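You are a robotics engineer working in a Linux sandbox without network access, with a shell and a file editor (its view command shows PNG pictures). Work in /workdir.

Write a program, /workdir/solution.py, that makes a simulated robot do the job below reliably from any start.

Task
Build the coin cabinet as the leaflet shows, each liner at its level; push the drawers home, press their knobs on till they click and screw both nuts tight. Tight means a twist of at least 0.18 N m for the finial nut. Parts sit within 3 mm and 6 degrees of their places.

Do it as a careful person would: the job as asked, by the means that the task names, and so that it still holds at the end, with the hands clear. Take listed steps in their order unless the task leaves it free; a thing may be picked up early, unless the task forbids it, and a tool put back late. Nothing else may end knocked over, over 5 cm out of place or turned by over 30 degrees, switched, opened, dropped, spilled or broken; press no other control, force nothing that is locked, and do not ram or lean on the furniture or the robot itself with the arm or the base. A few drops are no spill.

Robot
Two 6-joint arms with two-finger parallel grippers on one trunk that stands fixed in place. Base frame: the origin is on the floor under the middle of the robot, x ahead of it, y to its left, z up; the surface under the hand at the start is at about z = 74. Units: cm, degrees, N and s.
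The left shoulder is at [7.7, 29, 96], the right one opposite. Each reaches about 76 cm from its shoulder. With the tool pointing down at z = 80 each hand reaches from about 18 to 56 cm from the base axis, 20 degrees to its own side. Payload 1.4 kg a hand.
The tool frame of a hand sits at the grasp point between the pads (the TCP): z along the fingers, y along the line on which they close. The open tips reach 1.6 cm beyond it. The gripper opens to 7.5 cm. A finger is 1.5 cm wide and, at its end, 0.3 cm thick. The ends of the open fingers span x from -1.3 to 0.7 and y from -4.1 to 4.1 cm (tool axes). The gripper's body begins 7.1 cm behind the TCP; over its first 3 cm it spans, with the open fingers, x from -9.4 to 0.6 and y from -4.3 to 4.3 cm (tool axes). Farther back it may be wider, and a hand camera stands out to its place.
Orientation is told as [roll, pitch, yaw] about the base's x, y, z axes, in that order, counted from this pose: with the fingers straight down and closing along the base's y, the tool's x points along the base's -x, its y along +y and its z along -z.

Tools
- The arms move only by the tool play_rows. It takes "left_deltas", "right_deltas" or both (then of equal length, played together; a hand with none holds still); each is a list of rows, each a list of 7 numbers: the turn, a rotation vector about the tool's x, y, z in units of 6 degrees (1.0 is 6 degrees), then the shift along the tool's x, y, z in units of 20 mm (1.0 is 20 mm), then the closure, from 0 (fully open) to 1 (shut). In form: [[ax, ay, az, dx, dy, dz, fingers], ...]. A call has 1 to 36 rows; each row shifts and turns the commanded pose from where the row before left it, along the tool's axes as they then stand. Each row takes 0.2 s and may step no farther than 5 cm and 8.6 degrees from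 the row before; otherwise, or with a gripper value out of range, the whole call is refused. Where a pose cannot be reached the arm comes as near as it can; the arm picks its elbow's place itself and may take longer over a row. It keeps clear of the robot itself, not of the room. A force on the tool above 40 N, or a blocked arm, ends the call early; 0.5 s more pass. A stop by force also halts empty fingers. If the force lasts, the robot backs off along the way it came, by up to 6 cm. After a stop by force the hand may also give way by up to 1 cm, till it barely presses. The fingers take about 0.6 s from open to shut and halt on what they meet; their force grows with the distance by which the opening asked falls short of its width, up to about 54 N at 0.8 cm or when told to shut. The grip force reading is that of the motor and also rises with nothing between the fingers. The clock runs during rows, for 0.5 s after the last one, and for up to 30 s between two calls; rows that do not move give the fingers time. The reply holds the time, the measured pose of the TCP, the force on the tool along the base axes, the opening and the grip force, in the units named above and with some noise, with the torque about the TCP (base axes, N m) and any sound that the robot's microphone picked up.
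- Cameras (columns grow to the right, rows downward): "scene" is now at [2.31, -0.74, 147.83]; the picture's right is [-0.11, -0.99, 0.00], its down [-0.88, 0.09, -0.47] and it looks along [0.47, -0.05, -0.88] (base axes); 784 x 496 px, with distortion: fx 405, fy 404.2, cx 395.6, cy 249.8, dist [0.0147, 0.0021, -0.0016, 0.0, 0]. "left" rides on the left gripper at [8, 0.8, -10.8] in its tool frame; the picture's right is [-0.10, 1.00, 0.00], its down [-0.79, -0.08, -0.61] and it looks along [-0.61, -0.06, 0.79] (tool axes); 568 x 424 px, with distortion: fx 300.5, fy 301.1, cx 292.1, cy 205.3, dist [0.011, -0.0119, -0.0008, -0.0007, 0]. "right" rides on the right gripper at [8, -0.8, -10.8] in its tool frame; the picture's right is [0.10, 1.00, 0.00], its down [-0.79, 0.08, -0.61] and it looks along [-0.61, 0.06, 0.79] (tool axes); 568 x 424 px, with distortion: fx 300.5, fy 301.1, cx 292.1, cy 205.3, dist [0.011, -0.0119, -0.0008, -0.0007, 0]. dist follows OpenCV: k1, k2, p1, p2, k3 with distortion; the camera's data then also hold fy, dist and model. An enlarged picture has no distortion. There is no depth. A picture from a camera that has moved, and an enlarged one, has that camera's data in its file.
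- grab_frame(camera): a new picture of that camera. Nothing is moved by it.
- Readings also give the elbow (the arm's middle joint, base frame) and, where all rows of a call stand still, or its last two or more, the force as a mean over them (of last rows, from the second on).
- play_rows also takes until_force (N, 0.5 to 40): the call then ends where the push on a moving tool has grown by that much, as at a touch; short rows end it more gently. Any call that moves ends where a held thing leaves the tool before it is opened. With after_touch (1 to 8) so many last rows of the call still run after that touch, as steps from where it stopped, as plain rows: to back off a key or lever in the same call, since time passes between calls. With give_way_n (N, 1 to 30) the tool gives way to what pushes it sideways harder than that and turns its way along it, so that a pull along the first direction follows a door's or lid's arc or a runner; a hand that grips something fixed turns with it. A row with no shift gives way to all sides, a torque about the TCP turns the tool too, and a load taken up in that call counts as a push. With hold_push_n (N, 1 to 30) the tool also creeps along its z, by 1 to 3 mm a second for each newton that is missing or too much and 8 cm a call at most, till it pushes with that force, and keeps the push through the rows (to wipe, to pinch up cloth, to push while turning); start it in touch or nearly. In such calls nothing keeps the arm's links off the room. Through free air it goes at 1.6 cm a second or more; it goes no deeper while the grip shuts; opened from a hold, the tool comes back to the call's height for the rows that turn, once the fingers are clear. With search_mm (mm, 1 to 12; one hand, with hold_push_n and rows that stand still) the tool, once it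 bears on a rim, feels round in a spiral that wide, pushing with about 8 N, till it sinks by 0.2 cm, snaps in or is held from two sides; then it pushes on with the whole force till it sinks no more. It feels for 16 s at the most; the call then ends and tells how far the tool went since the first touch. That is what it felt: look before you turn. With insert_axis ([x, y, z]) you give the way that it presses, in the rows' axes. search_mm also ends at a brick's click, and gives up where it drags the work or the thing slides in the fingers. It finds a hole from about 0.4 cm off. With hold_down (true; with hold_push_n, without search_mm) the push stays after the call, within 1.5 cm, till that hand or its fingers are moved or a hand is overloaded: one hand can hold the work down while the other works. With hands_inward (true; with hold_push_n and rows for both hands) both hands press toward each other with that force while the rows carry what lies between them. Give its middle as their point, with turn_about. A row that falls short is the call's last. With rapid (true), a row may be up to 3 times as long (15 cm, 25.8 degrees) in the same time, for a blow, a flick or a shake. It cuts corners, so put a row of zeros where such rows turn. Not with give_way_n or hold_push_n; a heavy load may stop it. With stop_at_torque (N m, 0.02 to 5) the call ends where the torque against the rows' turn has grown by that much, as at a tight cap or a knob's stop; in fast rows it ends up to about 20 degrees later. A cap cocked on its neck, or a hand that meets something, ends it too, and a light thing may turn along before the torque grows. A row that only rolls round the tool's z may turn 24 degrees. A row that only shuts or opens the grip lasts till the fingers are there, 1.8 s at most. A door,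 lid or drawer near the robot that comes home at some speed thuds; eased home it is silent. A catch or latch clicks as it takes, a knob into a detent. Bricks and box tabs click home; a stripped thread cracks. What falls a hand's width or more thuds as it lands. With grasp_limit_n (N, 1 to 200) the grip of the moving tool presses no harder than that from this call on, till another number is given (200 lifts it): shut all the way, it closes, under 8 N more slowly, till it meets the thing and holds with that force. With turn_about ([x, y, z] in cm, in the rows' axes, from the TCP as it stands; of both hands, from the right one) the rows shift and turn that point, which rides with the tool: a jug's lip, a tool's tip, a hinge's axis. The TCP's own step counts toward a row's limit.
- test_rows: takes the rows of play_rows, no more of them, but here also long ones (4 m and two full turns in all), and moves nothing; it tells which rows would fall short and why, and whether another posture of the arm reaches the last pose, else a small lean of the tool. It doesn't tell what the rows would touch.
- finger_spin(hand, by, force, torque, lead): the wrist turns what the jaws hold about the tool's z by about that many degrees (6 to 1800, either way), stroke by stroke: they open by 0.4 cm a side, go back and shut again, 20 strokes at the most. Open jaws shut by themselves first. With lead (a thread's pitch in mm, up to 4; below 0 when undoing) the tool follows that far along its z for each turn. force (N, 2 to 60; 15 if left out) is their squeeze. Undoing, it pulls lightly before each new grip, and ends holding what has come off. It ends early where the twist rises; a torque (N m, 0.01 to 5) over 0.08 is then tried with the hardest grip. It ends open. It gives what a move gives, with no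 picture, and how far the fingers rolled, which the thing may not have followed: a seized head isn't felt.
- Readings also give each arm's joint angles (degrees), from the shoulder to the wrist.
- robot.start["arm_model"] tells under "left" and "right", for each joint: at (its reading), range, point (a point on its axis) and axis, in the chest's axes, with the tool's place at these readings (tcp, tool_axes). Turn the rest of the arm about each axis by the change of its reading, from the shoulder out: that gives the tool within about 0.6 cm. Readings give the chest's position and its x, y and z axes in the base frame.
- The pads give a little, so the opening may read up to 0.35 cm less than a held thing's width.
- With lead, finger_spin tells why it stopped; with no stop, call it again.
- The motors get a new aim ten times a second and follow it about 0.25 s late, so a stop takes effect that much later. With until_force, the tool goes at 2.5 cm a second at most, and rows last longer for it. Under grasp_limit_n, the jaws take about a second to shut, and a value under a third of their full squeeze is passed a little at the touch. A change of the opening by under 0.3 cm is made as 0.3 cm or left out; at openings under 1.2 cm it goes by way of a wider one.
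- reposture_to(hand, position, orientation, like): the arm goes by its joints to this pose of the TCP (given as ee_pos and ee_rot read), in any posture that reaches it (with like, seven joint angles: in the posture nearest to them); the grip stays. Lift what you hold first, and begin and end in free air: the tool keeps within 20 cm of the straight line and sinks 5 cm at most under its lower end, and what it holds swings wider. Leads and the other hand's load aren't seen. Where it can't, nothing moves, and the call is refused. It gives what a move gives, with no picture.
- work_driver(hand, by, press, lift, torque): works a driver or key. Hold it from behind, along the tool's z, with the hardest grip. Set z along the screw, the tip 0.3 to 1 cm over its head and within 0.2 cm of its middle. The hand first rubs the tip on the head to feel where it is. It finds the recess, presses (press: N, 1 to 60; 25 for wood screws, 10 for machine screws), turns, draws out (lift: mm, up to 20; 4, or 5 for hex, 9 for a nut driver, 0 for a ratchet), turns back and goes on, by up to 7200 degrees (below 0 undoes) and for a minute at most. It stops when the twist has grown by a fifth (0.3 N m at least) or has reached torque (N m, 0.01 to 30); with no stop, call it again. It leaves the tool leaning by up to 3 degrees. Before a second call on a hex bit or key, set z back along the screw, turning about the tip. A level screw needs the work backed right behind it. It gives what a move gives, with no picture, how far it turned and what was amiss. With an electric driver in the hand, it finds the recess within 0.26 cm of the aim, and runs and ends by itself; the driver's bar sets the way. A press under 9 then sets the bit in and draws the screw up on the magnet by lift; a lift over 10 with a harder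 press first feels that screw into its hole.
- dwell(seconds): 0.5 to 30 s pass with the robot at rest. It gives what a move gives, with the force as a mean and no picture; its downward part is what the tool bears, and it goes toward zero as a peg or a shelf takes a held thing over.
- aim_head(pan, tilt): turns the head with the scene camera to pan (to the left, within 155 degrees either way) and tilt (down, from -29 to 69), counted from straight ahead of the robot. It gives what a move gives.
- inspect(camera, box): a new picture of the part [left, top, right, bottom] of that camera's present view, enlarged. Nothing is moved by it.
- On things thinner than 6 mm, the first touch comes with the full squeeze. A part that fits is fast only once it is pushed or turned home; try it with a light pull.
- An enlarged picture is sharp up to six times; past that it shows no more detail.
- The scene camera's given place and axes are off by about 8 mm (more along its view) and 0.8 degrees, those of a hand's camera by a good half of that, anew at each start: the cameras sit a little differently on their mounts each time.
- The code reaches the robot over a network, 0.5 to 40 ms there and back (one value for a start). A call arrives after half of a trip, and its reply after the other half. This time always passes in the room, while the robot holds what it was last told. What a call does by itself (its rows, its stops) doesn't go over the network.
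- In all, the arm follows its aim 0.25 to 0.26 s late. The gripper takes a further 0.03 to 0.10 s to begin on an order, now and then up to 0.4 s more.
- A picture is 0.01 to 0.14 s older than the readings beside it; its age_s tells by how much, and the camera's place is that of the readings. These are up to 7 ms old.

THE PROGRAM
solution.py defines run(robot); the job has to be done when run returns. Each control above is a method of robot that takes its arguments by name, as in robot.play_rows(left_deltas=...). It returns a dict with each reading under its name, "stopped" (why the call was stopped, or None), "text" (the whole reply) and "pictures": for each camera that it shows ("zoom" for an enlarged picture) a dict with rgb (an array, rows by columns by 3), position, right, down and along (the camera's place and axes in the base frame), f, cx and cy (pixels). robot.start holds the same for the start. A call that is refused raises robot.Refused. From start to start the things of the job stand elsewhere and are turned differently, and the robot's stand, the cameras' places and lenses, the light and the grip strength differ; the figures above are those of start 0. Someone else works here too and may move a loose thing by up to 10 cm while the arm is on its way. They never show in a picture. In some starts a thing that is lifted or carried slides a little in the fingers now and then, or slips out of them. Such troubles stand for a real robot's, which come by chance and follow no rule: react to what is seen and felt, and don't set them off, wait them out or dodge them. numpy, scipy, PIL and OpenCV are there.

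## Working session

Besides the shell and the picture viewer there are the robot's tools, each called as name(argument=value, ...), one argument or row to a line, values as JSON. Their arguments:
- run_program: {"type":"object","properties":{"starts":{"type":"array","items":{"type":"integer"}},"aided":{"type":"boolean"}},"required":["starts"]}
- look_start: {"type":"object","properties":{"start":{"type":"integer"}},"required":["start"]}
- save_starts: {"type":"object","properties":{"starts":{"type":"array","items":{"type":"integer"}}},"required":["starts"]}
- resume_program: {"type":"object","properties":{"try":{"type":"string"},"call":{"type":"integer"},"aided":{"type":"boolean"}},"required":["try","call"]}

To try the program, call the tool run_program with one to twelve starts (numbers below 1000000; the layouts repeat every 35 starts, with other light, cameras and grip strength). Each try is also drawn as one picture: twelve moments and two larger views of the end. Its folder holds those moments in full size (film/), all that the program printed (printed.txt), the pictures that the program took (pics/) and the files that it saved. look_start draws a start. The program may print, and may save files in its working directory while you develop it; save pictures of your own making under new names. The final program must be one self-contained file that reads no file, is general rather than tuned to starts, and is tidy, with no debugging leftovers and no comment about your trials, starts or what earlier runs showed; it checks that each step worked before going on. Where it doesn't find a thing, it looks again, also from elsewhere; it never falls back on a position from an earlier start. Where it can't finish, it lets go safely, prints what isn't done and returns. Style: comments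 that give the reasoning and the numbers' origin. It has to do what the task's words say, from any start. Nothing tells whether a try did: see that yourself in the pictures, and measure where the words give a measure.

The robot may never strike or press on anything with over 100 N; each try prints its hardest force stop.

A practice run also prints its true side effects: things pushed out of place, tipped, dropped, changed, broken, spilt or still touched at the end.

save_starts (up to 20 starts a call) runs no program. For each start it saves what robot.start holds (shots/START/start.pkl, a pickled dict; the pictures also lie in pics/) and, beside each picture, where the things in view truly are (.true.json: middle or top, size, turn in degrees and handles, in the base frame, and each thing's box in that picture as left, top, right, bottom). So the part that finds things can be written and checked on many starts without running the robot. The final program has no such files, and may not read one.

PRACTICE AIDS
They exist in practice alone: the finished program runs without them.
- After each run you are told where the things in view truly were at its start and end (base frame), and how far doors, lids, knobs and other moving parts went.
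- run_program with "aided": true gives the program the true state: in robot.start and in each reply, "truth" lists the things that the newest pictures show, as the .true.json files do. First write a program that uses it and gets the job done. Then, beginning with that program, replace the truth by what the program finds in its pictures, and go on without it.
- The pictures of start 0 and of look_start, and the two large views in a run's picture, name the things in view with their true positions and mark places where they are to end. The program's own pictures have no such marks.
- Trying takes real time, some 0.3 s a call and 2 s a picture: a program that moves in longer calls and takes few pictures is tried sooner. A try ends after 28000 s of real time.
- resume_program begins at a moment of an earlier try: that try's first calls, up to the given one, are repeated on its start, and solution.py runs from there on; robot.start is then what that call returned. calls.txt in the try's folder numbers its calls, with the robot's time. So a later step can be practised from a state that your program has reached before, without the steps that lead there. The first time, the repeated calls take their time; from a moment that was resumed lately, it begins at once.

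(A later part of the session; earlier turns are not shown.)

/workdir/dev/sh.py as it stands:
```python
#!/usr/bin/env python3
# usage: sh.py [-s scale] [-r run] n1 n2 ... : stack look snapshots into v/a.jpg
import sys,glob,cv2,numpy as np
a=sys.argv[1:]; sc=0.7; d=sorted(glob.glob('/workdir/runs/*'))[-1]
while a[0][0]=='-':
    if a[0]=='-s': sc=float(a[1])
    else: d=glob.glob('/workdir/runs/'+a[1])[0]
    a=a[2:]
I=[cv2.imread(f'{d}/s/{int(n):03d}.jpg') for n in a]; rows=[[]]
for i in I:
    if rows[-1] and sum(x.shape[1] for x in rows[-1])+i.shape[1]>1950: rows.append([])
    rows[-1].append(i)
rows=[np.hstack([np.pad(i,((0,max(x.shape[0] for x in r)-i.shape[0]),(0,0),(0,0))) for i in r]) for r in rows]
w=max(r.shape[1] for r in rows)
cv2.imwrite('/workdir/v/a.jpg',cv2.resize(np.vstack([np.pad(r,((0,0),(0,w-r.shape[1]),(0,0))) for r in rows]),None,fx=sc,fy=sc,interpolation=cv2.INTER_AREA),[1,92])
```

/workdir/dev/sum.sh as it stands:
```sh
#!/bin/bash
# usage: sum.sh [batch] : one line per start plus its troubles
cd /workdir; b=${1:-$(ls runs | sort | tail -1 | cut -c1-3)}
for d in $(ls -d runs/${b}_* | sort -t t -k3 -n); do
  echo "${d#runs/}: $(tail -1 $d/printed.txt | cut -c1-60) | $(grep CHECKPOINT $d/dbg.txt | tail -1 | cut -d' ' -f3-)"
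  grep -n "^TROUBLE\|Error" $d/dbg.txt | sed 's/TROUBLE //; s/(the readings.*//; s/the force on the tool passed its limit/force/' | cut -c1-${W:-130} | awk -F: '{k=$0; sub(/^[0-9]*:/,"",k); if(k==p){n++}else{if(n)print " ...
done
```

run_program(
  starts=[11,12,13,14,15,16,17,18,19,20,21,22],
)

```text
start 11: the program ran to its end; ended at 2368 s after 1797 calls; force stops 0; side effects: none; picture: runs/043_start11/film.png
truly, at the start (base frame, cm): cabinet plinth middle [46.1, 9.8, 82.0], turned -89.0 degrees; cabinet side middle [48.2, 46.0, 80.8], turned 180.0 degrees; cabinet side middle [48.2, 28.0, 80.8], turned -180.0 degrees; cabinet back middle [53.7, 37.0, 80.5], turned -90.0 degrees; coin drawer middle [27.3, 44.5, 75.9], turned -90.0 degrees; dime liner middle [34.9, -8.5, 75.7], turned 114.0 degrees; coin drawer middle [27.3, 29.5, 75.9], turned -90.0 degrees; cent liner middle [23.0, -6.6, 75.7], turned -98.0 degrees; coin drawer middle [39.7, 44.5, 75.9], turned -90.0 degrees; nickel liner middle [37.1, -22.7, 75.7], turned -90.0 degrees; coin drawer middle [39.7, 29.5, 75.9], turned -90.0 degrees; quarter liner middle [24.7, -24.6, 75.7], turned 160.0 degrees; cabinet top middle [49.3, -12.3, 76.8], turned -90.0 degrees; name board middle [53.7, -29.0, 76.8], turned -90.0 degrees; drawer knob middle [24.5, -32.7, 76.1], turned -90.0 degrees; drawer knob middle [50.2, -27.0, 75.7], turned 97.0 degrees
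truly, at the end (base frame, cm): cabinet plinth middle [43.3, 8.6, 82.0], turned -101.0 degrees; cabinet side middle [44.6, 14.8, 81.4], turned -101.0 degrees; cabinet side middle [42.2, 2.5, 81.4], turned 79.0 degrees; coin drawer middle [42.7, 8.8, 79.9], turned -101.0 degrees; coin drawer middle [42.7, 8.8, 76.9], turned -101.0 degrees; coin drawer middle [42.7, 8.8, 85.5], turned -101.0 degrees; coin drawer middle [42.7, 8.8, 82.7], turned -101.0 degrees; cabinet top middle [43.4, 8.7, 88.6], turned -101.0 degrees; name board middle [48.1, 7.8, 89.7], turned -101.0 degrees; drawer knob middle [37.4, 9.8, 77.0], turned -101.0 degrees; drawer knob middle [37.4, 9.8, 82.8], turned -101.0 degrees; drawer knob middle [37.5, 9.9, 85.6], turned -101.0 degrees; drawer knob middle [37.5, 9.8, 80.0], turned 79.0 degrees; finial nut middle [44.6, 15.0, 89.7], turned 139.0 degrees; finial nut middle [42.1, 2.3, 89.7], turned -59.0 degrees; drawer parts board middle [38.7, 37.0, 75.6], turned -91.0 degrees
liner 4: the orange liner does not go in
all done

start 12: the program ran to its end; ended at 2350 s after 1709 calls; force stops 0; side effects: none; picture: runs/043_start12/film.png
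truly, at the start (base frame, cm): cabinet plinth middle [55.8, -1.0, 82.0], turned 72.0 degrees; cabinet side middle [58.2, 36.0, 80.8], turned -180.0 degrees; cabinet side middle [58.2, 18.0, 80.8], turned -180.0 degrees; cabinet back middle [63.7, 27.0, 80.5], turned -90.0 degrees; coin drawer middle [37.3, 34.5, 75.9], turned -90.0 degrees; dime liner middle [47.1, -19.7, 75.7], turned -90.0 degrees; coin drawer middle [37.3, 19.5, 75.9], turned -90.0 degrees; cent liner middle [33.9, -21.8, 75.7], turned 5.0 degrees; coin drawer middle [49.7, 34.5, 75.9], turned -90.0 degrees; nickel liner middle [47.1, -32.7, 75.7], turned -90.0 degrees; coin drawer middle [49.7, 19.5, 75.9], turned -90.0 degrees; quarter liner middle [36.3, -32.7, 75.7], turned -90.0 degrees; cabinet top middle [59.3, -22.3, 76.8], turned -90.0 degrees; name board middle [63.7, -39.0, 76.8], turned -90.0 degrees; drawer knob middle [46.3, -40.5, 75.7], turned 168.0 degrees; drawer knob middle [39.7, -42.7, 76.1], turned -90.0 degrees
truly, at the end (base frame, cm): cabinet plinth middle [44.8, -1.6, 82.0], turned -100.0 degrees; cabinet side middle [45.9, 4.5, 81.4], turned -100.0 degrees; cabinet side middle [43.8, -7.8, 81.4], turned 80.0 degrees; coin drawer middle [44.2, -1.5, 79.9], turned -99.0 degrees; coin drawer middle [44.2, -1.5, 76.9], turned -100.0 degrees; coin drawer middle [44.2, -1.6, 85.5], turned -100.0 degrees; coin drawer middle [44.2, -1.6, 82.7], turned -100.0 degrees; cabinet top middle [44.9, -1.7, 88.6], turned -100.0 degrees; name board middle [49.6, -2.5, 89.7], turned -100.0 degrees; drawer knob middle [38.9, -0.7, 85.6], turned 80.0 degrees; drawer knob middle [38.9, -0.6, 77.0], turned -100.0 degrees; drawer knob middle [38.9, -0.7, 82.8], turned -100.0 degrees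; drawer knob middle [38.9, -0.7, 80.0], turned -99.0 degrees; finial nut middle [45.9, 4.8, 89.7], turned -3.0 degrees; finial nut middle [43.7, -8.0, 89.7], turned -21.0 degrees; liner parts board middle [48.0, -30.2, 75.0], turned -89.0 degrees
plinth: the right arm fell short in row 2 (row 2: the arm would meet the other arm; short by 0.5 cm and 0.0 degrees)
all done

start 13: the program ran to its end; ended at 2565 s after 2159 calls; force stops 0; side effects: none; picture: runs/043_start13/film.png
truly, at the start (base frame, cm): cabinet plinth middle [50.5, 8.3, 82.0], turned 17.0 degrees; cabinet side middle [53.2, 46.0, 80.8], turned 180.0 degrees; cabinet side middle [53.2, 28.0, 80.8], turned -180.0 degrees; cabinet back middle [58.7, 37.0, 80.5], turned -90.0 degrees; coin drawer middle [32.3, 44.5, 75.9], turned -90.0 degrees; dime liner middle [41.0, -10.1, 75.7], turned -89.0 degrees; coin drawer middle [32.3, 29.5, 75.9], turned -90.0 degrees; cent liner middle [28.1, -11.0, 75.7], turned 168.0 degrees; coin drawer middle [44.7, 44.5, 75.9], turned -90.0 degrees; nickel liner middle [41.3, -23.1, 75.7], turned -89.0 degrees; coin drawer middle [44.7, 29.5, 75.9], turned -90.0 degrees; quarter liner middle [30.5, -23.3, 75.7], turned -89.0 degrees; cabinet top middle [53.2, -12.4, 76.8], turned -89.0 degrees; name board middle [58.0, -29.0, 76.8], turned -89.0 degrees; drawer knob middle [28.9, -33.4, 76.1], turned -89.0 degrees; drawer knob middle [34.1, -33.2, 76.1], turned -89.0 degrees
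truly, at the end (base frame, cm): cabinet plinth middle [49.2, 8.7, 82.0], turned -72.0 degrees; cabinet side middle [47.4, 14.7, 81.4], turned -72.0 degrees; cabinet side middle [51.2, 2.8, 81.4], turned 108.0 degrees; coin drawer middle [48.5, 8.5, 79.9], turned -73.0 degrees; coin drawer middle [48.5, 8.5, 76.9], turned -72.0 degrees; coin drawer middle [48.6, 8.6, 85.5], turned -72.0 degrees; coin drawer middle [48.6, 8.6, 82.7], turned -72.0 degrees; cabinet top middle [49.3, 8.8, 88.6], turned -72.0 degrees; name board middle [50.5, -29.4, 76.8], turned -94.0 degrees; drawer knob middle [43.4, 6.9, 77.0], turned -72.0 degrees; drawer knob middle [43.4, 7.0, 80.0], turned 107.0 degrees; drawer knob middle [43.5, 7.0, 85.6], turned 108.0 degrees; drawer knob middle [43.5, 7.0, 82.8], turned -72.0 degrees; finial nut middle [47.3, -26.6, 75.9], turned -149.0 degrees; finial nut middle [51.2, 2.6, 90.3], turned -100.0 degrees; coin cabinet leaflet middle [74.0, 16.0, 87.3], turned -95.0 degrees
plinth: the plinth does not face the front
plinth: the left arm fell short in row 2 (row 2: the arm would meet the other arm; short by 0.3 cm and 0.0 degrees)
plinth: the right arm fell short in row 18 (row 18: the arm would meet the other arm; short by 0.6 cm and 1.0 degrees)
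plinth: the right arm fell short in row 18 (row 18: the arm would meet the other arm; short by 3.2 cm and 3.0 degrees)
plinth: the right arm fell short in row 19 (row 19: the arm would meet the other arm; short by 1.9 cm and 2.0 degrees)
liner 2: the left arm stopped in row 10 (left hand): the held thing left the tool; the commanded pose is now the measured one
knob 3: the knob 4 does not go in
knob 4: the knob 2 is not seen in its place
failed at screw 1 ~~~~~~~~~~~~~~^^^^^^^^^^^^^^
  File "solution.py", line 2784, in screw_tight
    log('SCREW', arm.name, span)  #DBG
                 ^^^^^^^^
AttributeError: 'NoneType' object has no attribute 'name'

start 14: the program ran to its end; ended at 2243 s after 1704 calls; force stops 1, the hardest at 40 N; side effects: none; picture: runs/043_start14/film.png
truly, at the start (base frame, cm): cabinet plinth middle [43.9, 4.6, 82.0], turned -96.0 degrees; cabinet side middle [48.2, 41.0, 80.8], turned -180.0 degrees; cabinet side middle [48.2, 23.0, 80.8], turned -180.0 degrees; cabinet back middle [53.7, 32.0, 80.5], turned -90.0 degrees; coin drawer middle [27.3, 39.5, 75.9], turned -90.0 degrees; dime liner middle [37.1, -14.7, 75.7], turned -90.0 degrees; coin drawer middle [27.3, 24.5, 75.9], turned -90.0 degrees; cent liner middle [26.3, -14.7, 75.7], turned -90.0 degrees; coin drawer middle [39.7, 39.5, 75.9], turned -90.0 degrees; nickel liner middle [37.1, -27.7, 75.7], turned -90.0 degrees; coin drawer middle [39.7, 24.5, 75.9], turned -90.0 degrees; quarter liner middle [25.8, -29.9, 75.7], turned 175.0 degrees; cabinet top middle [49.3, -17.3, 76.8], turned -90.0 degrees; name board middle [53.7, -34.0, 76.8], turned -90.0 degrees; drawer knob middle [24.5, -37.7, 76.1], turned -90.0 degrees; drawer knob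 middle [32.2, -37.3, 75.7], turned 62.0 degrees
truly, at the end (base frame, cm): cabinet plinth middle [44.5, 3.3, 82.0], turned -96.0 degrees; cabinet side middle [45.2, 9.5, 81.4], turned -96.0 degrees; cabinet side middle [43.8, -2.9, 81.4], turned 84.0 degrees; cabinet back middle [49.3, 2.8, 81.5], turned 83.0 degrees; coin drawer middle [43.8, 3.4, 79.9], turned -96.0 degrees; dime liner middle [44.0, 3.5, 77.1], turned -96.0 degrees; coin drawer middle [43.8, 3.4, 76.9], turned -96.0 degrees; cent liner middle [44.0, 3.4, 80.1], turned 84.0 degrees; coin drawer middle [43.8, 3.3, 85.5], turned -96.0 degrees; nickel liner middle [43.9, 3.3, 82.9], turned -96.0 degrees; coin drawer middle [43.8, 3.3, 82.7], turned -96.0 degrees; cabinet top middle [44.5, 3.4, 88.6], turned -96.0 degrees; name board middle [49.3, 2.9, 89.7], turned -96.0 degrees; drawer knob middle [38.5, 4.0, 77.0], turned -96.0 degrees; drawer knob middle [38.5, 3.9, 85.6], turned -96.0 degrees; drawer knob middle [38.5, 4.0, 80.0], turned 84.0 degrees
drawer 1: the left arm stopped in row 1 (left hand): the force on the tool passed its limit at 40 N (the readings are from after the stop); the commanded pose is now the measured one
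all done

start 15: the program ran to its end; ended at 2303 s after 1751 calls; force stops 0; side effects: none; picture: runs/043_start15/film.png
truly, at the start (base frame, cm): cabinet plinth middle [50.7, -6.6, 82.0], turned 79.0 degrees; cabinet side middle [53.2, 31.0, 80.8], turned 180.0 degrees; cabinet side middle [53.2, 13.0, 80.8], turned -180.0 degrees; coin drawer middle [32.3, 29.5, 75.9], turned -90.0 degrees; dime liner middle [42.1, -24.7, 75.7], turned -90.0 degrees; coin drawer middle [32.3, 14.5, 75.9], turned -90.0 degrees; cent liner middle [31.3, -24.7, 75.7], turned -90.0 degrees; coin drawer middle [44.7, 29.5, 75.9], turned -90.0 degrees; nickel liner middle [42.1, -37.7, 75.7], turned -90.0 degrees; coin drawer middle [44.7, 14.5, 75.9], turned -90.0 degrees; quarter liner middle [31.3, -37.7, 75.7], turned -90.0 degrees; cabinet top middle [54.3, -27.3, 76.8], turned -90.0 degrees; name board middle [58.7, -44.0, 76.8], turned -90.0 degrees; drawer knob middle [29.5, -47.7, 76.1], turned -90.0 degrees; drawer knob middle [34.7, -47.7, 76.1], turned -90.0 degrees; drawer knob middle [39.9, -47.7, 76.1], turned -90.0 degrees
truly, at the end (base frame, cm): cabinet plinth middle [45.0, -6.6, 82.0], turned -99.0 degrees; cabinet side middle [46.0, -0.4, 81.4], turned -99.0 degrees; cabinet side middle [44.0, -12.8, 81.4], turned 81.0 degrees; coin drawer middle [44.3, -6.5, 79.9], turned -99.0 degrees; coin drawer middle [44.3, -6.6, 76.9], turned -99.0 degrees; coin drawer middle [44.3, -6.5, 85.5], turned -99.0 degrees; coin drawer middle [44.3, -6.6, 82.7], turned -99.0 degrees; cabinet top middle [45.0, -6.6, 88.6], turned -99.0 degrees; name board middle [49.8, -7.4, 89.7], turned -99.0 degrees; drawer knob middle [39.0, -5.7, 77.0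], turned 81.0 degrees; drawer knob middle [39.0, -5.7, 80.0], turned -99.0 degrees; drawer knob middle [39.0, -5.7, 82.8], turned -99.0 degrees; drawer knob middle [39.0, -5.7, 85.6], turned 81.0 degrees; finial nut middle [46.0, -0.2, 89.7], turned -24.0 degrees; finial nut middle [43.9, -13.0, 89.7], turned -10.0 degrees; liner parts board middle [43.1, -34.6, 75.0], turned -91.0 degrees
liner 2: the right arm cannot reach there
liner 3: the blue liner is not where or as it was
board: the right arm cannot reach there
all done

start 16: the program ran to its end; ended at 2114 s after 1736 calls; force stops 0; side effects: none; picture: runs/043_start16/film.png
truly, at the start (base frame, cm): cabinet plinth middle [56.6, 14.0, 82.0], turned -99.0 degrees; cabinet side middle [58.2, 51.0, 80.8], turned -180.0 degrees; cabinet side middle [58.2, 33.0, 80.8], turned -180.0 degrees; cabinet back middle [63.7, 42.0, 80.5], turned -90.0 degrees; coin drawer middle [37.3, 49.5, 75.9], turned -90.0 degrees; dime liner middle [47.1, -4.7, 75.7], turned -90.0 degrees; coin drawer middle [37.3, 34.5, 75.9], turned -90.0 degrees; cent liner middle [35.9, 2.5, 75.6], turned 1.0 degrees; coin drawer middle [49.7, 49.5, 75.9], turned -90.0 degrees; nickel liner middle [47.1, -17.7, 75.7], turned -90.0 degrees; coin drawer middle [49.7, 34.5, 75.9], turned -90.0 degrees; quarter liner middle [36.3, -17.7, 75.7], turned -90.0 degrees; cabinet top middle [59.3, -7.3, 76.8], turned -90.0 degrees; name board middle [63.7, -24.0, 76.8], turned -90.0 degrees; drawer knob middle [37.7, -27.2, 75.7], turned -7.0 degrees; drawer knob middle [41.1, -24.1, 75.7], turned -44.0 degrees
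truly, at the end (base frame, cm): cabinet plinth middle [44.9, 13.0, 82.0], turned -93.0 degrees; cabinet side middle [45.3, 19.3, 81.4], turned -93.0 degrees; cabinet side middle [44.6, 6.8, 81.4], turned 87.0 degrees; coin drawer middle [44.2, 13.1, 79.9], turned -94.0 degrees; coin drawer middle [44.2, 13.1, 76.9], turned -93.0 degrees; coin drawer middle [44.0, 13.0, 85.5], turned -93.0 degrees; coin drawer middle [44.2, 13.1, 82.7], turned -93.0 degrees; cabinet top middle [45.0, 13.1, 88.6], turned -93.0 degrees; name board middle [62.9, -24.2, 76.8], turned -89.0 degrees; drawer knob middle [38.9, 13.4, 82.8], turned -93.0 degrees; drawer knob middle [38.8, 13.3, 77.0], turned -93.0 degrees; drawer knob middle [38.9, 13.4, 80.0], turned -94.0 degrees; drawer knob middle [38.7, 13.3, 85.6], turned -93.0 degrees; finial nut middle [44.5, 6.5, 89.7], turned -69.0 degrees; finial nut middle [51.9, -24.5, 76.0], turned -77.0 degrees
nut 1: the right arm stopped in row 5 (right hand): the held thing left the tool; the commanded pose is now the measured one
nut 1: the right arm stopped in row 6 (right hand): the held thing left the tool; the commanded pose is now the measured one
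nut 1: the nut 1 is not where or as it was
nut 2: no hand can bring the nut 1 to its place
nut 2: no hand can bring the nut 1 to its place
nut 2: the nut 1 is not where or as it was
nut 2: no hand can bring the nut 1 to its place
nut 2: no hand can bring the nut 1 to its place
nut 2: no hand can bring the nut 1 to its place
nut 2: no hand can bring the nut 1 to its place
nut 2: no hand can bring the nut 1 to its place
not done: nut 2

start 17: the program ran to its end; ended at 2370 s after 1798 calls; force stops 0; side effects: none; picture: runs/043_start17/film.png
truly, at the start (base frame, cm): cabinet plinth middle [46.3, -3.0, 82.0], turned -93.0 degrees; cabinet side middle [48.0, 35.5, 80.8], turned -179.0 degrees; cabinet side middle [48.2, 17.5, 80.8], turned -179.0 degrees; cabinet back middle [53.6, 26.5, 80.5], turned -89.0 degrees; coin drawer middle [27.1, 33.8, 75.9], turned -89.0 degrees; dime liner middle [37.1, -19.7, 75.7], turned -90.0 degrees; coin drawer middle [27.2, 18.8, 75.9], turned -89.0 degrees; cent liner middle [26.3, -19.7, 75.7], turned -90.0 degrees; coin drawer middle [39.5, 33.9, 75.9], turned -89.0 degrees; nickel liner middle [37.1, -32.7, 75.7], turned -90.0 degrees; coin drawer middle [39.6, 18.9, 75.9], turned -89.0 degrees; quarter liner middle [26.3, -32.7, 75.7], turned -90.0 degrees; cabinet top middle [49.3, -22.3, 76.8], turned -90.0 degrees; name board middle [53.7, -39.0, 76.8], turned -90.0 degrees; drawer knob middle [24.5, -42.7, 76.1], turned -90.0 degrees; drawer knob middle [29.7, -42.7, 76.1], turned -90.0 degrees
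truly, at the end (base frame, cm): cabinet plinth middle [46.5, 0.0, 82.0], turned -111.0 degrees; cabinet side middle [48.8, 5.8, 81.4], turned -111.0 degrees; cabinet side middle [44.3, -5.9, 81.4], turned 69.0 degrees; coin drawer middle [45.8, 0.2, 79.9], turned -111.0 degrees; coin drawer middle [45.9, 0.2, 76.9], turned -111.0 degrees; coin drawer middle [45.9, 0.2, 85.5], turned -111.0 degrees; coin drawer middle [45.8, 0.2, 82.7], turned -112.0 degrees; cabinet top middle [46.4, 0.0, 88.6], turned -111.0 degrees; name board middle [50.9, -1.8, 89.7], turned -111.0 degrees; drawer knob middle [40.8, 2.1, 80.0], turned -111.0 degrees; drawer knob middle [40.9, 2.1, 77.0], turned -111.0 degrees; drawer knob middle [40.9, 2.2, 85.6], turned -111.0 degrees; drawer knob middle [40.9, 2.2, 82.8], turned -112.0 degrees; finial nut middle [48.9, 6.0, 89.7], turned -20.0 degrees; finial nut middle [44.1, -6.1, 89.7], turned 7.0 degrees; liner parts board middle [38.1, -29.5, 75.0], turned -91.0 degrees
knob 3: the knob 1 is not where or as it was
knob 4: the knob 2 does not go in
all done

start 18: the program ran to its end; ended at 2246 s after 1729 calls; force stops 0; side effects: none; picture: runs/043_start18/film.png
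truly, at the start (base frame, cm): cabinet plinth middle [51.2, 11.6, 82.0], turned -173.0 degrees; cabinet side middle [53.2, 51.0, 80.8], turned -180.0 degrees; cabinet side middle [53.2, 33.0, 80.8], turned -180.0 degrees; cabinet back middle [58.7, 42.0, 80.5], turned -90.0 degrees; coin drawer middle [32.3, 49.5, 75.9], turned -90.0 degrees; dime liner middle [42.1, -4.7, 75.7], turned -90.0 degrees; coin drawer middle [32.3, 34.5, 75.9], turned -90.0 degrees; cent liner middle [31.5, 0.0, 75.7], turned 101.0 degrees; coin drawer middle [44.7, 49.5, 75.9], turned -90.0 degrees; nickel liner middle [42.1, -17.7, 75.7], turned -90.0 degrees; coin drawer middle [44.7, 34.5, 75.9], turned -90.0 degrees; quarter liner middle [30.1, -17.7, 75.7], turned -120.0 degrees; cabinet top middle [54.3, -7.3, 76.8], turned -90.0 degrees; name board middle [58.7, -24.0, 76.8], turned -90.0 degrees; drawer knob middle [43.8, -25.4, 75.7], turned 32.0 degrees; drawer knob middle [30.8, -29.7, 75.7], turned 175.0 degrees
truly, at the end (base frame, cm): cabinet plinth middle [45.1, 14.0, 82.0], turned -100.0 degrees; cabinet side middle [46.2, 20.2, 81.4], turned -100.0 degrees; cabinet side middle [44.1, 7.8, 81.4], turned 81.0 degrees; coin drawer middle [44.5, 14.1, 79.9], turned -100.0 degrees; coin drawer middle [44.5, 14.1, 76.9], turned -100.0 degrees; coin drawer middle [44.5, 14.1, 85.5], turned -99.0 degrees; coin drawer middle [44.5, 14.2, 82.7], turned -99.0 degrees; cabinet top middle [45.1, 14.0, 88.6], turned -99.0 degrees; name board middle [49.9, 13.2, 89.7], turned -99.0 degrees; drawer knob middle [39.2, 15.0, 80.0], turned 81.0 degrees; drawer knob middle [39.2, 15.0, 85.6], turned -100.0 degrees; drawer knob middle [39.2, 15.1, 82.8], turned 80.0 degrees; drawer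 knob middle [39.2, 15.0, 77.0], turned 81.0 degrees; finial nut middle [46.2, 20.4, 89.7], turned 151.0 degrees; finial nut middle [44.0, 7.6, 89.7], turned -131.0 degrees; drawer parts board middle [43.3, 42.2, 75.6], turned -92.0 degrees
liner 1: the green liner is not where or as it was
liner 2: the red liner is not where or as it was
knob 3: the knob 3 is not where or as it was
all done

start 19: the program ran to its end; ended at 2427 s after 1913 calls; force stops 1, the hardest at 42 N; side effects: none; picture: runs/043_start19/film.png
truly, at the start (base frame, cm): cabinet plinth middle [46.3, 15.1, 82.0], turned -99.0 degrees; cabinet side middle [48.2, 51.0, 80.8], turned 180.0 degrees; cabinet side middle [48.2, 33.0, 80.8], turned -180.0 degrees; cabinet back middle [53.7, 42.0, 80.5], turned -90.0 degrees; coin drawer middle [27.3, 49.5, 75.9], turned -90.0 degrees; dime liner middle [37.1, -4.7, 75.7], turned -90.0 degrees; coin drawer middle [27.3, 34.5, 75.9], turned -90.0 degrees; cent liner middle [24.6, 1.7, 75.7], turned -148.0 degrees; coin drawer middle [39.7, 49.5, 75.9], turned -90.0 degrees; nickel liner middle [37.1, -17.7, 75.7], turned -90.0 degrees; coin drawer middle [39.7, 34.5, 75.9], turned -90.0 degrees; quarter liner middle [24.1, -17.6, 75.7], turned -54.0 degrees; cabinet top middle [49.3, -7.3, 76.8], turned -90.0 degrees; name board middle [53.7, -24.0, 76.8], turned -90.0 degrees; drawer knob middle [24.5, -27.7, 76.1], turned -90.0 degrees; drawer knob middle [29.7, -27.7, 76.1], turned -90.0 degrees
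truly, at the end (base frame, cm): cabinet plinth middle [44.0, 13.7, 82.0], turned -96.0 degrees; cabinet side middle [44.7, 20.0, 81.4], turned -96.0 degrees; cabinet side middle [43.5, 7.5, 81.4], turned 85.0 degrees; cabinet back middle [48.8, 13.3, 81.5], turned 84.0 degrees; coin drawer middle [43.4, 13.8, 79.9], turned -96.0 degrees; coin drawer middle [43.4, 13.8, 76.9], turned -96.0 degrees; coin drawer middle [32.2, 16.1, 77.0], turned -84.0 degrees; nickel liner middle [43.6, 13.9, 82.9], turned -96.0 degrees; coin drawer middle [43.4, 13.8, 82.7], turned -96.0 degrees; quarter liner middle [32.3, 16.1, 77.2], turned 96.0 degrees; cabinet top middle [49.3, -7.3, 76.8], turned -90.0 degrees; name board middle [53.7, -24.0, 76.8], turned -90.0 degrees; drawer knob middle [38.1, 14.4, 82.8], turned 84.0 degrees; drawer knob middle [38.1, 14.4, 80.0], turned 84.0 degrees; drawer knob middle [29.5, 12.8, 76.4], turned 12.0 degrees; finial nut middle [46.0, -19.2, 75.9], turned -63.0 degrees
liner 4: the orange liner does not go in
drawer 4: the fingers missed the drawer 4
knob 1: the knob 1 is not where or as it was
knob 2: the knob 1 is not where or as it was
knob 2: the knob 3 is not where or as it was
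knob 4: the knob 1 or its place is not seen
knob 4: the knob 1 is not where or as it was
knob 4: the knob 1 is not where or as it was
knob 4: the knob 1 is not where or as it was
knob 4: the knob 1 is not where or as it was
knob 4: the knob 1 is not where or as it was
knob 4: the knob 1 is not where or as it was
knob 4: the knob 1 is not found
not done: knob 4

start 20: the program ran to its end; ended at 2495 s after 1841 calls; force stops 0; side effects: none; picture: runs/043_start20/film.png
truly, at the start (base frame, cm): cabinet plinth middle [43.2, 3.9, 82.0], turned -89.0 degrees; cabinet side middle [48.1, 40.8, 80.8], turned -179.0 degrees; cabinet side middle [48.6, 22.8, 80.8], turned -179.0 degrees; cabinet back middle [53.8, 31.9, 80.5], turned -89.0 degrees; coin drawer middle [27.2, 38.8, 75.9], turned -89.0 degrees; dime liner middle [37.1, -14.7, 75.7], turned -90.0 degrees; coin drawer middle [27.6, 23.8, 75.9], turned -89.0 degrees; cent liner middle [24.0, -13.2, 75.7], turned 127.0 degrees; coin drawer middle [39.6, 39.1, 75.9], turned -89.0 degrees; nickel liner middle [37.1, -27.7, 75.7], turned -90.0 degrees; coin drawer middle [40.0, 24.1, 75.9], turned -89.0 degrees; quarter liner middle [26.3, -27.7, 75.7], turned -90.0 degrees; cabinet top middle [49.3, -17.3, 76.8], turned -90.0 degrees; name board middle [53.7, -34.0, 76.8], turned -90.0 degrees; drawer knob middle [26.7, -35.7, 75.7], turned 32.0 degrees; drawer knob middle [50.5, -28.2, 75.7], turned -102.0 degrees
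truly, at the end (base frame, cm): cabinet plinth middle [44.8, 3.6, 82.0], turned -96.0 degrees; cabinet side middle [45.4, 9.8, 81.4], turned -96.0 degrees; cabinet side middle [44.2, -2.6, 81.4], turned 84.0 degrees; coin drawer middle [44.1, 3.6, 79.9], turned -96.0 degrees; coin drawer middle [44.0, 3.7, 76.9], turned -95.0 degrees; coin drawer middle [44.0, 3.7, 85.5], turned -96.0 degrees; coin drawer middle [44.1, 3.6, 82.7], turned -96.0 degrees; cabinet top middle [44.7, 3.6, 88.6], turned -95.0 degrees; name board middle [49.5, 3.2, 89.7], turned -95.0 degrees; drawer knob middle [38.8, 4.2, 80.0], turned 84.0 degrees; drawer knob middle [38.8, 4.2, 82.8], turned 84.0 degrees; drawer knob middle [38.7, 4.2, 85.6], turned -96.0 degrees; drawer knob middle [38.7, 4.2, 77.0], turned -95.0 degrees; finial nut middle [45.4, 10.0, 89.7], turned -71.0 degrees; finial nut middle [44.1, -2.9, 89.7], turned -84.0 degrees; drawer parts board middle [38.6, 31.7, 75.6], turned -89.0 degrees
knob 1: the knob 1 is not where or as it was
knob 3: the knob 4 does not go in
all done

start 21: the program ran to its end; ended at 2084 s after 1532 calls; force stops 0; side effects: none; picture: runs/043_start21/film.png
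truly, at the start (base frame, cm): cabinet plinth middle [54.8, -7.0, 82.0], turned -86.0 degrees; cabinet side middle [58.2, 31.0, 80.8], turned 180.0 degrees; cabinet side middle [58.2, 13.0, 80.8], turned -180.0 degrees; cabinet back middle [63.7, 22.0, 80.5], turned -90.0 degrees; coin drawer middle [37.3, 29.5, 75.9], turned -90.0 degrees; dime liner middle [47.1, -24.7, 75.7], turned -90.0 degrees; coin drawer middle [37.3, 14.5, 75.9], turned -90.0 degrees; cent liner middle [36.3, -24.7, 75.7], turned -90.0 degrees; coin drawer middle [49.7, 29.5, 75.9], turned -90.0 degrees; nickel liner middle [47.1, -37.7, 75.7], turned -90.0 degrees; coin drawer middle [49.7, 14.5, 75.9], turned -90.0 degrees; quarter liner middle [36.3, -37.7, 75.7], turned -90.0 degrees; cabinet top middle [59.3, -27.3, 76.8], turned -90.0 degrees; name board middle [63.7, -44.0, 76.8], turned -90.0 degrees; drawer knob middle [34.5, -47.7, 76.1], turned -90.0 degrees; drawer knob middle [49.6, -45.2, 75.7], turned 42.0 degrees
truly, at the end (base frame, cm): cabinet plinth middle [43.8, -6.5, 82.0], turned -99.0 degrees; cabinet side middle [44.8, -0.4, 81.4], turned -99.0 degrees; cabinet side middle [42.8, -12.7, 81.4], turned 81.0 degrees; cabinet back middle [48.5, -7.3, 81.5], turned -99.0 degrees; coin drawer middle [43.1, -6.5, 79.9], turned -99.0 degrees; coin drawer middle [43.1, -6.5, 76.9], turned -99.0 degrees; coin drawer middle [43.1, -6.5, 85.5], turned -99.0 degrees; coin drawer middle [43.1, -6.4, 82.7], turned -99.0 degrees; cabinet top middle [43.7, -6.5, 88.6], turned -99.0 degrees; name board middle [48.4, -7.3, 89.7], turned -99.0 degrees; drawer knob middle [37.8, -5.6, 77.0], turned 81.0 degrees; drawer knob middle [37.9, -5.6, 80.0], turned 81.0 degrees; drawer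 knob middle [37.9, -5.6, 85.6], turned 81.0 degrees; drawer knob middle [37.9, -5.5, 82.8], turned 81.0 degrees; finial nut middle [44.8, -0.1, 89.7], turned -15.0 degrees; finial nut middle [42.7, -12.9, 89.7], turned -36.0 degrees
liner 2: the red liner has slipped out of the right hand
liner 2: the left arm stopped in row 1 (right hand): the held thing left the tool; the commanded pose is now the measured one
liner 4: the right arm stopped in row 6 (right hand): the held thing left the tool; the commanded pose is now the measured one
knob 4: the knob 1 is not where or as it was
all done

start 22: the program ran to its end; ended at 533 s after 444 calls; force stops 1, the hardest at 51 N; side effects: cc back is still touched; picture: runs/043_start22/film.png
truly, at the start (base frame, cm): cabinet plinth middle [47.2, -1.9, 82.0], turned -97.0 degrees; cabinet side middle [48.3, 36.1, 80.8], turned 179.0 degrees; cabinet side middle [47.9, 18.1, 80.8], turned 179.0 degrees; cabinet back middle [53.5, 27.0, 80.5], turned -91.0 degrees; coin drawer middle [27.3, 35.1, 75.9], turned -91.0 degrees; dime liner middle [37.1, -19.7, 75.7], turned -90.0 degrees; coin drawer middle [26.9, 20.1, 75.9], turned -91.0 degrees; cent liner middle [24.4, -17.6, 75.7], turned -57.0 degrees; coin drawer middle [39.7, 34.8, 75.9], turned -91.0 degrees; nickel liner middle [37.1, -32.7, 75.7], turned -90.0 degrees; coin drawer middle [39.3, 19.8, 75.9], turned -91.0 degrees; quarter liner middle [24.5, -34.2, 75.7], turned -105.0 degrees; cabinet top middle [49.3, -22.3, 76.8], turned -90.0 degrees; name board middle [53.7, -39.0, 76.8], turned -90.0 degrees; drawer knob middle [24.5, -42.7, 76.1], turned -90.0 degrees; drawer knob middle [23.7, -51.6, 74.9], turned 62.0 degrees
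truly, at the end (base frame, cm): cabinet plinth middle [39.4, -0.9, 82.0], turned -92.0 degrees; cabinet side middle [39.6, 5.3, 81.4], turned -92.0 degrees; cabinet side middle [39.2, -7.2, 81.4], turned 88.0 degrees; cabinet back middle [33.1, 32.7, 102.2], turned -54.0 degrees; coin drawer middle [25.5, 35.0, 75.9], turned -91.0 degrees; dime liner middle [37.1, -19.7, 75.7], turned -90.0 degrees; coin drawer middle [25.2, 20.0, 75.9], turned -91.0 degrees; cent liner middle [24.4, -17.6, 75.7], turned -57.0 degrees; coin drawer middle [37.9, 34.8, 75.9], turned -91.0 degrees; nickel liner middle [37.1, -32.7, 75.7], turned -90.0 degrees; coin drawer middle [37.6, 19.8, 75.9], turned -91.0 degrees; quarter liner middle [24.5, -34.2, 75.7], turned -105.0 degrees; cabinet top middle [49.3, -22.3, 76.8], turned -90.0 degrees; name board middle [53.7, -39.0, 76.8], turned -90.0 degrees; drawer knob middle [24.5, -42.7, 76.1], turned -90.0 degrees; drawer knob middle [23.7, -51.6, 74.9], turned 62.0 degrees
back: the back or its place is not seen
back: the back or its place is not seen
back: the back or its place is not seen
back: the back or its place is not seen
back: the back or its place is not seen
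back: the back or its place is not seen
back: the back or its place is not seen
back: the back or its place is not seen
not done: back
```

```bash
cd /workdir; dev/sum.sh 043 | cut -c1-140; W=190 A=1 dev/l 043_start22 262 300 | grep -v "step\|spot"
```

```text
043_start11: all done | end call 1794 real 3037 t 2361.0
   943:liner 4 the orange liner does not go in 
043_start12: all done | end call 1706 real 2946 t 2339.9
   115:plinth the right arm fell short in row 2 (row 2: the arm would meet the other arm; short by 0.5 cm and 0.0 degrees) 
043_start13:  | screw 1 call 2159 real 3396 t 2564.5
   181:plinth the plinth does not face the front 
   220:plinth the left arm fell short in row 2 (row 2: the arm would meet the other arm; short by 0.3 cm and 0.0 degrees) 
   290:plinth the right arm fell short in row 18 (row 18: the arm would meet the other arm; short by 0.6 cm and 1.0 degrees) 
   322:plinth the right arm fell short in row 18 (row 18: the arm would meet the other arm; short by 3.2 cm and 3.0 degrees) 
   354:plinth the right arm fell short in row 19 (row 19: the arm would meet the other arm; short by 1.9 cm and 2.0 degrees) 
   735:liner 2 the left arm stopped in row 10 (left hand): the held thing left the tool; the commanded pose is now the measured one 
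   1416:knob 3 the knob 4 does not go in 
   1652:knob 4 the knob 2 is not seen in its place 
   1867:AttributeError: 'NoneType' object has no attribute 'name'
043_start14: all done | end call 1700 real 2871 t 2234.1
   389:drawer 1 the left arm stopped in row 1 (left hand): force at 40 N 
043_start15: all done | end call 1748 real 2962 t 2294.0
   500:liner 2 the right arm cannot reach there 
   666:liner 3 the blue liner is not where or as it was 
   1446:board the right arm cannot reach there 
043_start16: not done: nut 2 | end call 1715 real 2822 t 2078.8
   1305:nut 1 the right arm stopped in row 5 (right hand): the held thing left the tool; the commanded pose is now the measured one 
   1325:nut 1 the right arm stopped in row 6 (right hand): the held thing left the tool; the commanded pose is now the measured one 
   1367:nut 1 the nut 1 is not where or as it was 
   1447:nut 2 no hand can bring the nut 1 to its place 
     +1
   1488:nut 2 the nut 1 is not where or as it was 
   1494:nut 2 no hand can bring the nut 1 to its place 
     +4
043_start17: all done | end call 1795 real 3167 t 2361.6
   1026:knob 3 the knob 1 is not where or as it was 
   1225:knob 4 the knob 2 does not go in 
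043_start18: all done | end call 1726 real 2993 t 2236.9
   404:liner 1 the green liner is not where or as it was 
   627:liner 2 the red liner is not where or as it was 
   1216:knob 3 the knob 3 is not where or as it was 
043_start19: not done: knob 4 | end call 1911 real 3303 t 2425.2
   855:liner 4 the orange liner does not go in 
   911:drawer 4 the fingers missed the drawer 4 
   1061:knob 1 the knob 1 is not where or as it was 
   1151:knob 2 the knob 1 is not where or as it was 
   1169:knob 2 the knob 3 is not where or as it was 
   1426:knob 4 the knob 1 or its place is not seen 
   1596:knob 4 the knob 1 is not where or as it was 
     +5
   2505:knob 4 the knob 1 is not found 
043_start20: all done | end call 1838 real 3332 t 2485.4
   905:knob 1 the knob 1 is not where or as it was 
   1207:knob 3 the knob 4 does not go in 
043_start21: all done | end call 1529 real 2645 t 2075.9
   445:liner 2 the red liner has slipped out of the right hand 
   447:liner 2 the left arm stopped in row 1 (right hand): the held thing left the tool; the commanded pose is now the measured one 
   724:liner 4 the right arm stopped in row 6 (right hand): the held thing left the tool; the commanded pose is now the measured one 
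   1025:knob 4 the knob 1 is not where or as it was 
043_start22: not done: back | end call 438 real 789 t 507.7
   302:back the back or its place is not seen 
     +7
267    wiggle 0.60: 11.54 [-0.21 -0.14 -0. 0.44 -0.15 0.21] lag [ 0.2 -0.3 1. -0. -0.3 0.3] F [ 4.2 -3.2 4.4]
268    wiggle 0.60: 11.58 [-0.39 -0.12 -0. 0.07 -0.31 0.73] lag [ 0.1 0.1 0.4 0.1 0.2 -0.5] F [ 6. -3.3 2. ]
269    wiggle 0.60: 11.59 [-0.66 0.09 -0. 0.67 0.26 -1.14] lag [ 0.2 -0.4 1.3 -0.5 -0.4 0.6] F [-5.4 3.4 -3.2]
292  look #24 c270 False [0.68, 0.73, 0.71] left [-0.02 0.05 0. 0.13 -0.12 -0.1 ] right [-0.01 0.02 -0. 0.01 -0.09 0.05] 
293       plinth [ 0.05 -0.03 0. 0.01 0. 0.25] 1.00/6 0.93/144 0.97/116 
294       left side [ 0.03 0.02 0. -0.05 -0.01 0.53] 0.00/0 0.75/252 0.84/436 
295       right side [-0.02 0.01 0. 0.15 -0.01 -0.22] 0.00/0 0.95/206 0.79/398 
296       back [ 0.19 -0.1 -0.23 1.05 1.35 0.9 ] 0.58/29 0.33/68 0.19/38 | 95 57 83 97 6 84 76 79
297  look #25 c270 False [0.7, 0.71, 0.66] left [-0.01 0.04 -0.03 0.11 -0.07 -0.06] right [-0.02 0.02 0. 0.03 -0.13 0.05] 
298       plinth [ 0.06 -0.02 0.01 0.08 -0.01 0.23] 1.00/6 0.94/144 0.97/116 
299       left side [ 0.03 0.01 -0. -0.13 -0.15 0.63] 0.00/0 0.75/256 0.84/435 
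300       right side [-0.02 0.02 0.01 0.16 -0.02 -0.23] 0.00/0 0.96/208 0.79/395 
```

```bash
cd /workdir; W=170 A=1 dev/l 043_start22 236 304 | grep -v "spot\|^[0-9]*       [a-z]"; python3 dev/sh.py -r 043_start22 -s 0.8 22 24 26
```

```text
236 TAKE back left score -0.5 tcp [ 0. -2.52 11.29] z [ 0. -0.64 -0.77] x [ 0. 0.77 -0.64] to [44.17 -1.8 75.72] -2
237 travel right 1 legs to [ 24.66 -34.33 113.2 ] [-10. -30. 95. 80. 0. 0.] lag [ 0.15 0.08 -0.35 0.56 0.32 -0.45]
238 travel left 2 legs to [51.76 25.96 89.22] [ 4. 46. 64. 74. -37. 96.] lag [ 0.1 0.66 -0.4 0.55 0.69 -0.13]
239  look #21 c210 True [0.95] left [ 0.09 -0.03 -0.02 -0.19 -0.24 -0.02] 
241  at grip, miss [ 0.1 0.04 0.15 -0.05 -0.52 -0.02] opening 2.30
242  closed 0.38
243 PUT back left [44.26 -1.84 75.72] 0
244 travel left 2 legs to [ 43.96 -4.47 100.61] [-36. 38. 51. 63. -30. 47.] lag [ 0.09 -0.12 1.04 -0.93 -0.09 0.14]
245  watch right from [ 8.06 -24.1 13.23] sine 0.98 [(0.72), (0.28), (0.86), (0.38)]
246 travel right 1 legs to [ 47. -17.14 92.9 ] [ -4. 47. 92. 66. 79. 110.] lag [ 0.07 -0.32 0.4 -1.15 0.4 1.08]
247  look #22 c224 True [0.88, 0.86, 0.88] left [-0.04 0.07 -0.11 0.44 -0.18 -0.12] right [ 0.17 0.02 0.11 0.07 -0.34 -0.17] 
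252   line up: miss 0.56 [-0.03 -0.02 0.48 0.69 -0.17 -0.29]
253  look #23 c228 True [0.89, 0.89, 0.89] left [-0.07 -0.07 -0.04 0.01 0.07 -0.06] right [ 0.01 0.03 -0.01 -0.01 0.06 0.01] 
258   line up: miss 0.23 [-0.08 -0.1 -0.15 0.14 0.04 -0.38]
259    step 0.29 -> 12.44 astray 0.10 [-0.08 0.05 -0. 0.12 0.13 0.07] lag [ 0.2 -0.1 0.8 -0.4 -0.3 0.1] F [ 5.1 -2.7 2.5]
260    step 0.29 -> 12.08 astray 0.19 [-0.08 0.16 -0. 0.19 0.37 0.09] lag [ 0.1 -0.3 1.2 -0.9 -0.3 0.1] F [ 3.4 -2.8 1.3]
261    step 0.10 -> 11.87 astray 0.17 [-0.14 -0.06 -0. 0.1 0.14 -0.12] lag [ 0.3 -0.3 0.8 -0.6 -0.3 0.1] F [ 6.8 -3.5 2.2]
262    step 0.02 -> 11.95 astray 0.02 [-0.02 -0.01 -0. 0. 0.06 0.04] lag [ 0.2 -0.3 1.2 -0.9 -0.3 0.2] F [-1.9 1.6 -2.6]
263    step 0.20 -> 11.68 astray 0.12 [-0.1 0.06 -0. 0.09 0.22 0.02] lag [ 0.2 -0.3 1.1 -1. -0.3 0.1] F [ 3.5 -2.4 0.8]
264    step 0.20 -> 11.64 astray 0.11 [-0.08 0.06 -0. 0.09 0.14 0.08] lag [ 0.2 -0.4 1.4 -1.3 -0.3 0.2] F [ 5.9 -3.8 4.6]
265    step 0.20 -> 11.62 astray 0.05 [-0.03 0.03 -0. -0.1 -0.1 0.07] lag [ 0.2 -0. 1.3 -1.2 -0.3 0.2] F [ 3.5 -2.6 5.9]
266    step 0.20 -> 11.55 astray 0.06 [ 0. -0.05 -0. -0.19 -0.1 0.17] lag [ 0.2 -0. 1.5 -1.3 -0.3 0.4] F [ 1.9 -0.5 5.3]
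267    wiggle 0.60: 11.54 [-0.21 -0.14 -0. 0.44 -0.15 0.21] lag [ 0.2 -0.3 1. -0. -0.3 0.3] F [ 4.2 -3.2 4.4]
268    wiggle 0.60: 11.58 [-0.39 -0.12 -0. 0.07 -0.31 0.73] lag [ 0.1 0.1 0.4 0.1 0.2 -0.5] F [ 6. -3.3 2. ]
269    wiggle 0.60: 11.59 [-0.66 0.09 -0. 0.67 0.26 -1.14] lag [ 0.2 -0.4 1.3 -0.5 -0.4 0.6] F [-5.4 3.4 -3.2]
270    step 0.20 -> 11.54 astray 0.19 [-0.19 0.02 -0. 0.32 0.33 -0.01] lag [ 0.2 -0.3 1.4 -1. 0.1 0.1] F [-1. -0.5 0. ]
271    step 0.20 -> 11.43 astray 0.18 [-0.16 0.04 -0. 0.32 0.33 0.08] lag [ 0.2 -0.4 1.9 -1.4 0. 0.2] F [-0.1 -0.4 5.3]
272    step 0.20 -> 11.32 astray 0.15 [-0.05 -0.13 -0. -0.37 -0.16 -0.02] lag [ 0.2 0.3 0.6 -0.3 0.3 0.2] F [ 4.5 -4.1 7.5]
273    step 0.20 -> 11.25 astray 0.17 [-0.07 -0.15 -0. -0.37 -0.08 0.02] lag [ 0.2 0.4 0.9 -0.4 0.4 0.3] F [-4.5 2.4 2.2]
274    step 0.20 -> 11.09 astray 0.28 [-0.02 -0.27 -0. -0.58 -0.08 -0.07] lag [ 0.2 0.4 0.9 -0.2 0.7 0.3] F [ 0.6 -1.2 6.1]
275    step 0.20 -> 10.86 astray 0.58 [-0.01 -0.57 -0. -1.06 -0.1 0.03] lag [0.3 0.5 0.4 0.6 1. 0.7] F [-5. 2.3 0.7]
276    step 0.20 -> 10.77 astray 0.70 [ 0.02 -0.68 -0. -1.25 -0.18 0. ] lag [0.3 0.5 0.6 0.6 1.1 0.8] F [ 4.9 -3.6 6.9]
277    step 0.20 -> 10.57 astray 0.87 [ 0.02 -0.85 -0. -1.56 -0.19 -0.09] lag [0.3 0.5 0.5 0.9 1.3 0.9] F [ 2.6 -2.9 7.8]
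278    step 0.96 -> 9.94 astray 1.56 [ 0.07 -1.52 -0. -2.76 -0.21 -0.45] lag [0.4 0.4 1.1 1.3 2.3 1.1] F [ 2.7 -5.4 8.2]
279    step 0.96 -> 9.24 astray 2.29 [ 0.07 -2.22 -0. -4.16 -0.37 -0.78] lag [0.5 0.7 0.7 2.5 3.4 1.4] F [ 1.9 -7. 8.8]
280    step 0.96 -> 8.51 astray 2.66 [ 0.15 -2.58 -0. -4.76 -0.58 -1.06] lag [0.5 0.6 1. 2.7 3.8 1.4] F [ 0.8 -6.8 8.9]
281    step 0.96 -> 7.74 astray 3.27 [ 0.12 -3.17 -0. -5.76 -0.71 -1.49] lag [0.7 0.6 1. 3.5 4.6 1.6] F [ 0.9 -7.8 8.7]
282    step 0.96 -> 6.94 astray 3.49 [ 0.15 -3.37 -0. -6.27 -0.91 -1.67] lag [0.7 0.8 0.8 3.9 5. 1.6] F [ 0.5 -8.2 8.7]
283    step 0.21 -> 6.75 astray 3.53 [ 0.16 -3.41 -0. -6.37 -0.91 -1.66] lag [0.7 0.8 0.8 4. 5.1 1.6] F [-0.9 -7.4 7.9]
284    step 0.21 -> 6.46 astray 3.54 [ 0.13 -3.42 -0. -6.37 -0.98 -1.7 ] lag [0.7 0.9 0.6 4.3 5. 1.6] F [ 0.1 -9.4 8.3]
285    step 0.21 -> 6.28 astray 3.61 [ 0.18 -3.48 -0. -6.47 -1.11 -1.76] lag [0.7 0.9 0.6 4.4 5. 1.6] F [ 1.8 -8.6 8.6]
286    step 0.21 -> 6.10 astray 3.62 [ 0.21 -3.49 -0. -6.47 -1.18 -1.79] lag [0.7 0.9 0.6 4.4 5. 1.5] F [ 0.6 -8.1 7.9]
287    step 0.21 -> 5.95 astray 3.69 [ 0.24 -3.56 -0. -6.57 -1.25 -1.82] lag [0.8 0.8 0.8 4.4 5.1 1.5] F [-1.3 -7.8 8.6]
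288    step 0.21 -> 5.75 astray 3.86 [ 0.23 -3.72 -0. -6.97 -1.38 -1.87] lag [0.8 1.1 0.3 5.1 5.3 1.7] F [ 0.9 -9.9 8.9]
289    step 0.21 -> 5.70 astray 3.87 [ 0.21 -3.73 -0. -6.98 -1.31 -1.94] lag [0.8 1. 0.7 4.6 5.4 1.6] F [-2.3 -6.2 8.1]
290    step 0.21 -> 5.51 astray 3.97 [ 0.26 -3.82 -0. -7.18 -1.44 -2. ] lag [0.8 1. 0.6 4.9 5.5 1.6] F [-1.2 -8.2 10.6]
291    step 0.21 -> 5.48 astray 4.00 [ 0.28 -3.84 -0. -7.28 -1.5 -2.02] lag [0.8 1.1 0.8 4.7 5.6 1.6] F [-0.7 -9.9 13.3]
292  look #24 c270 False [0.68, 0.73, 0.71] left [-0.02 0.05 0. 0.13 -0.12 -0.1 ] right [-0.01 0.02 -0. 0.01 -0.09 0.05] 
297  look #25 c270 False [0.7, 0.71, 0.66] left [-0.01 0.04 -0.03 0.11 -0.07 -0.06] right [-0.02 0.02 0. 0.03 -0.13 0.05] 
302 TROUBLE back the back or its place is not seen 
303 travel right 1 legs to [ 24.63 -34.02 113.28] [-10. -30. 95. 80. 0. 0.] lag [-0.25 -0.32 0.29 0.03 0.23 -0.62]
304 travel left 1 legs to [ 36.05 28.07 104.87] [ 15. 1. 93. 82. -45. 87.] lag [ 0.12 -0.18 0.03 0.18 -0.45 0.45]
```

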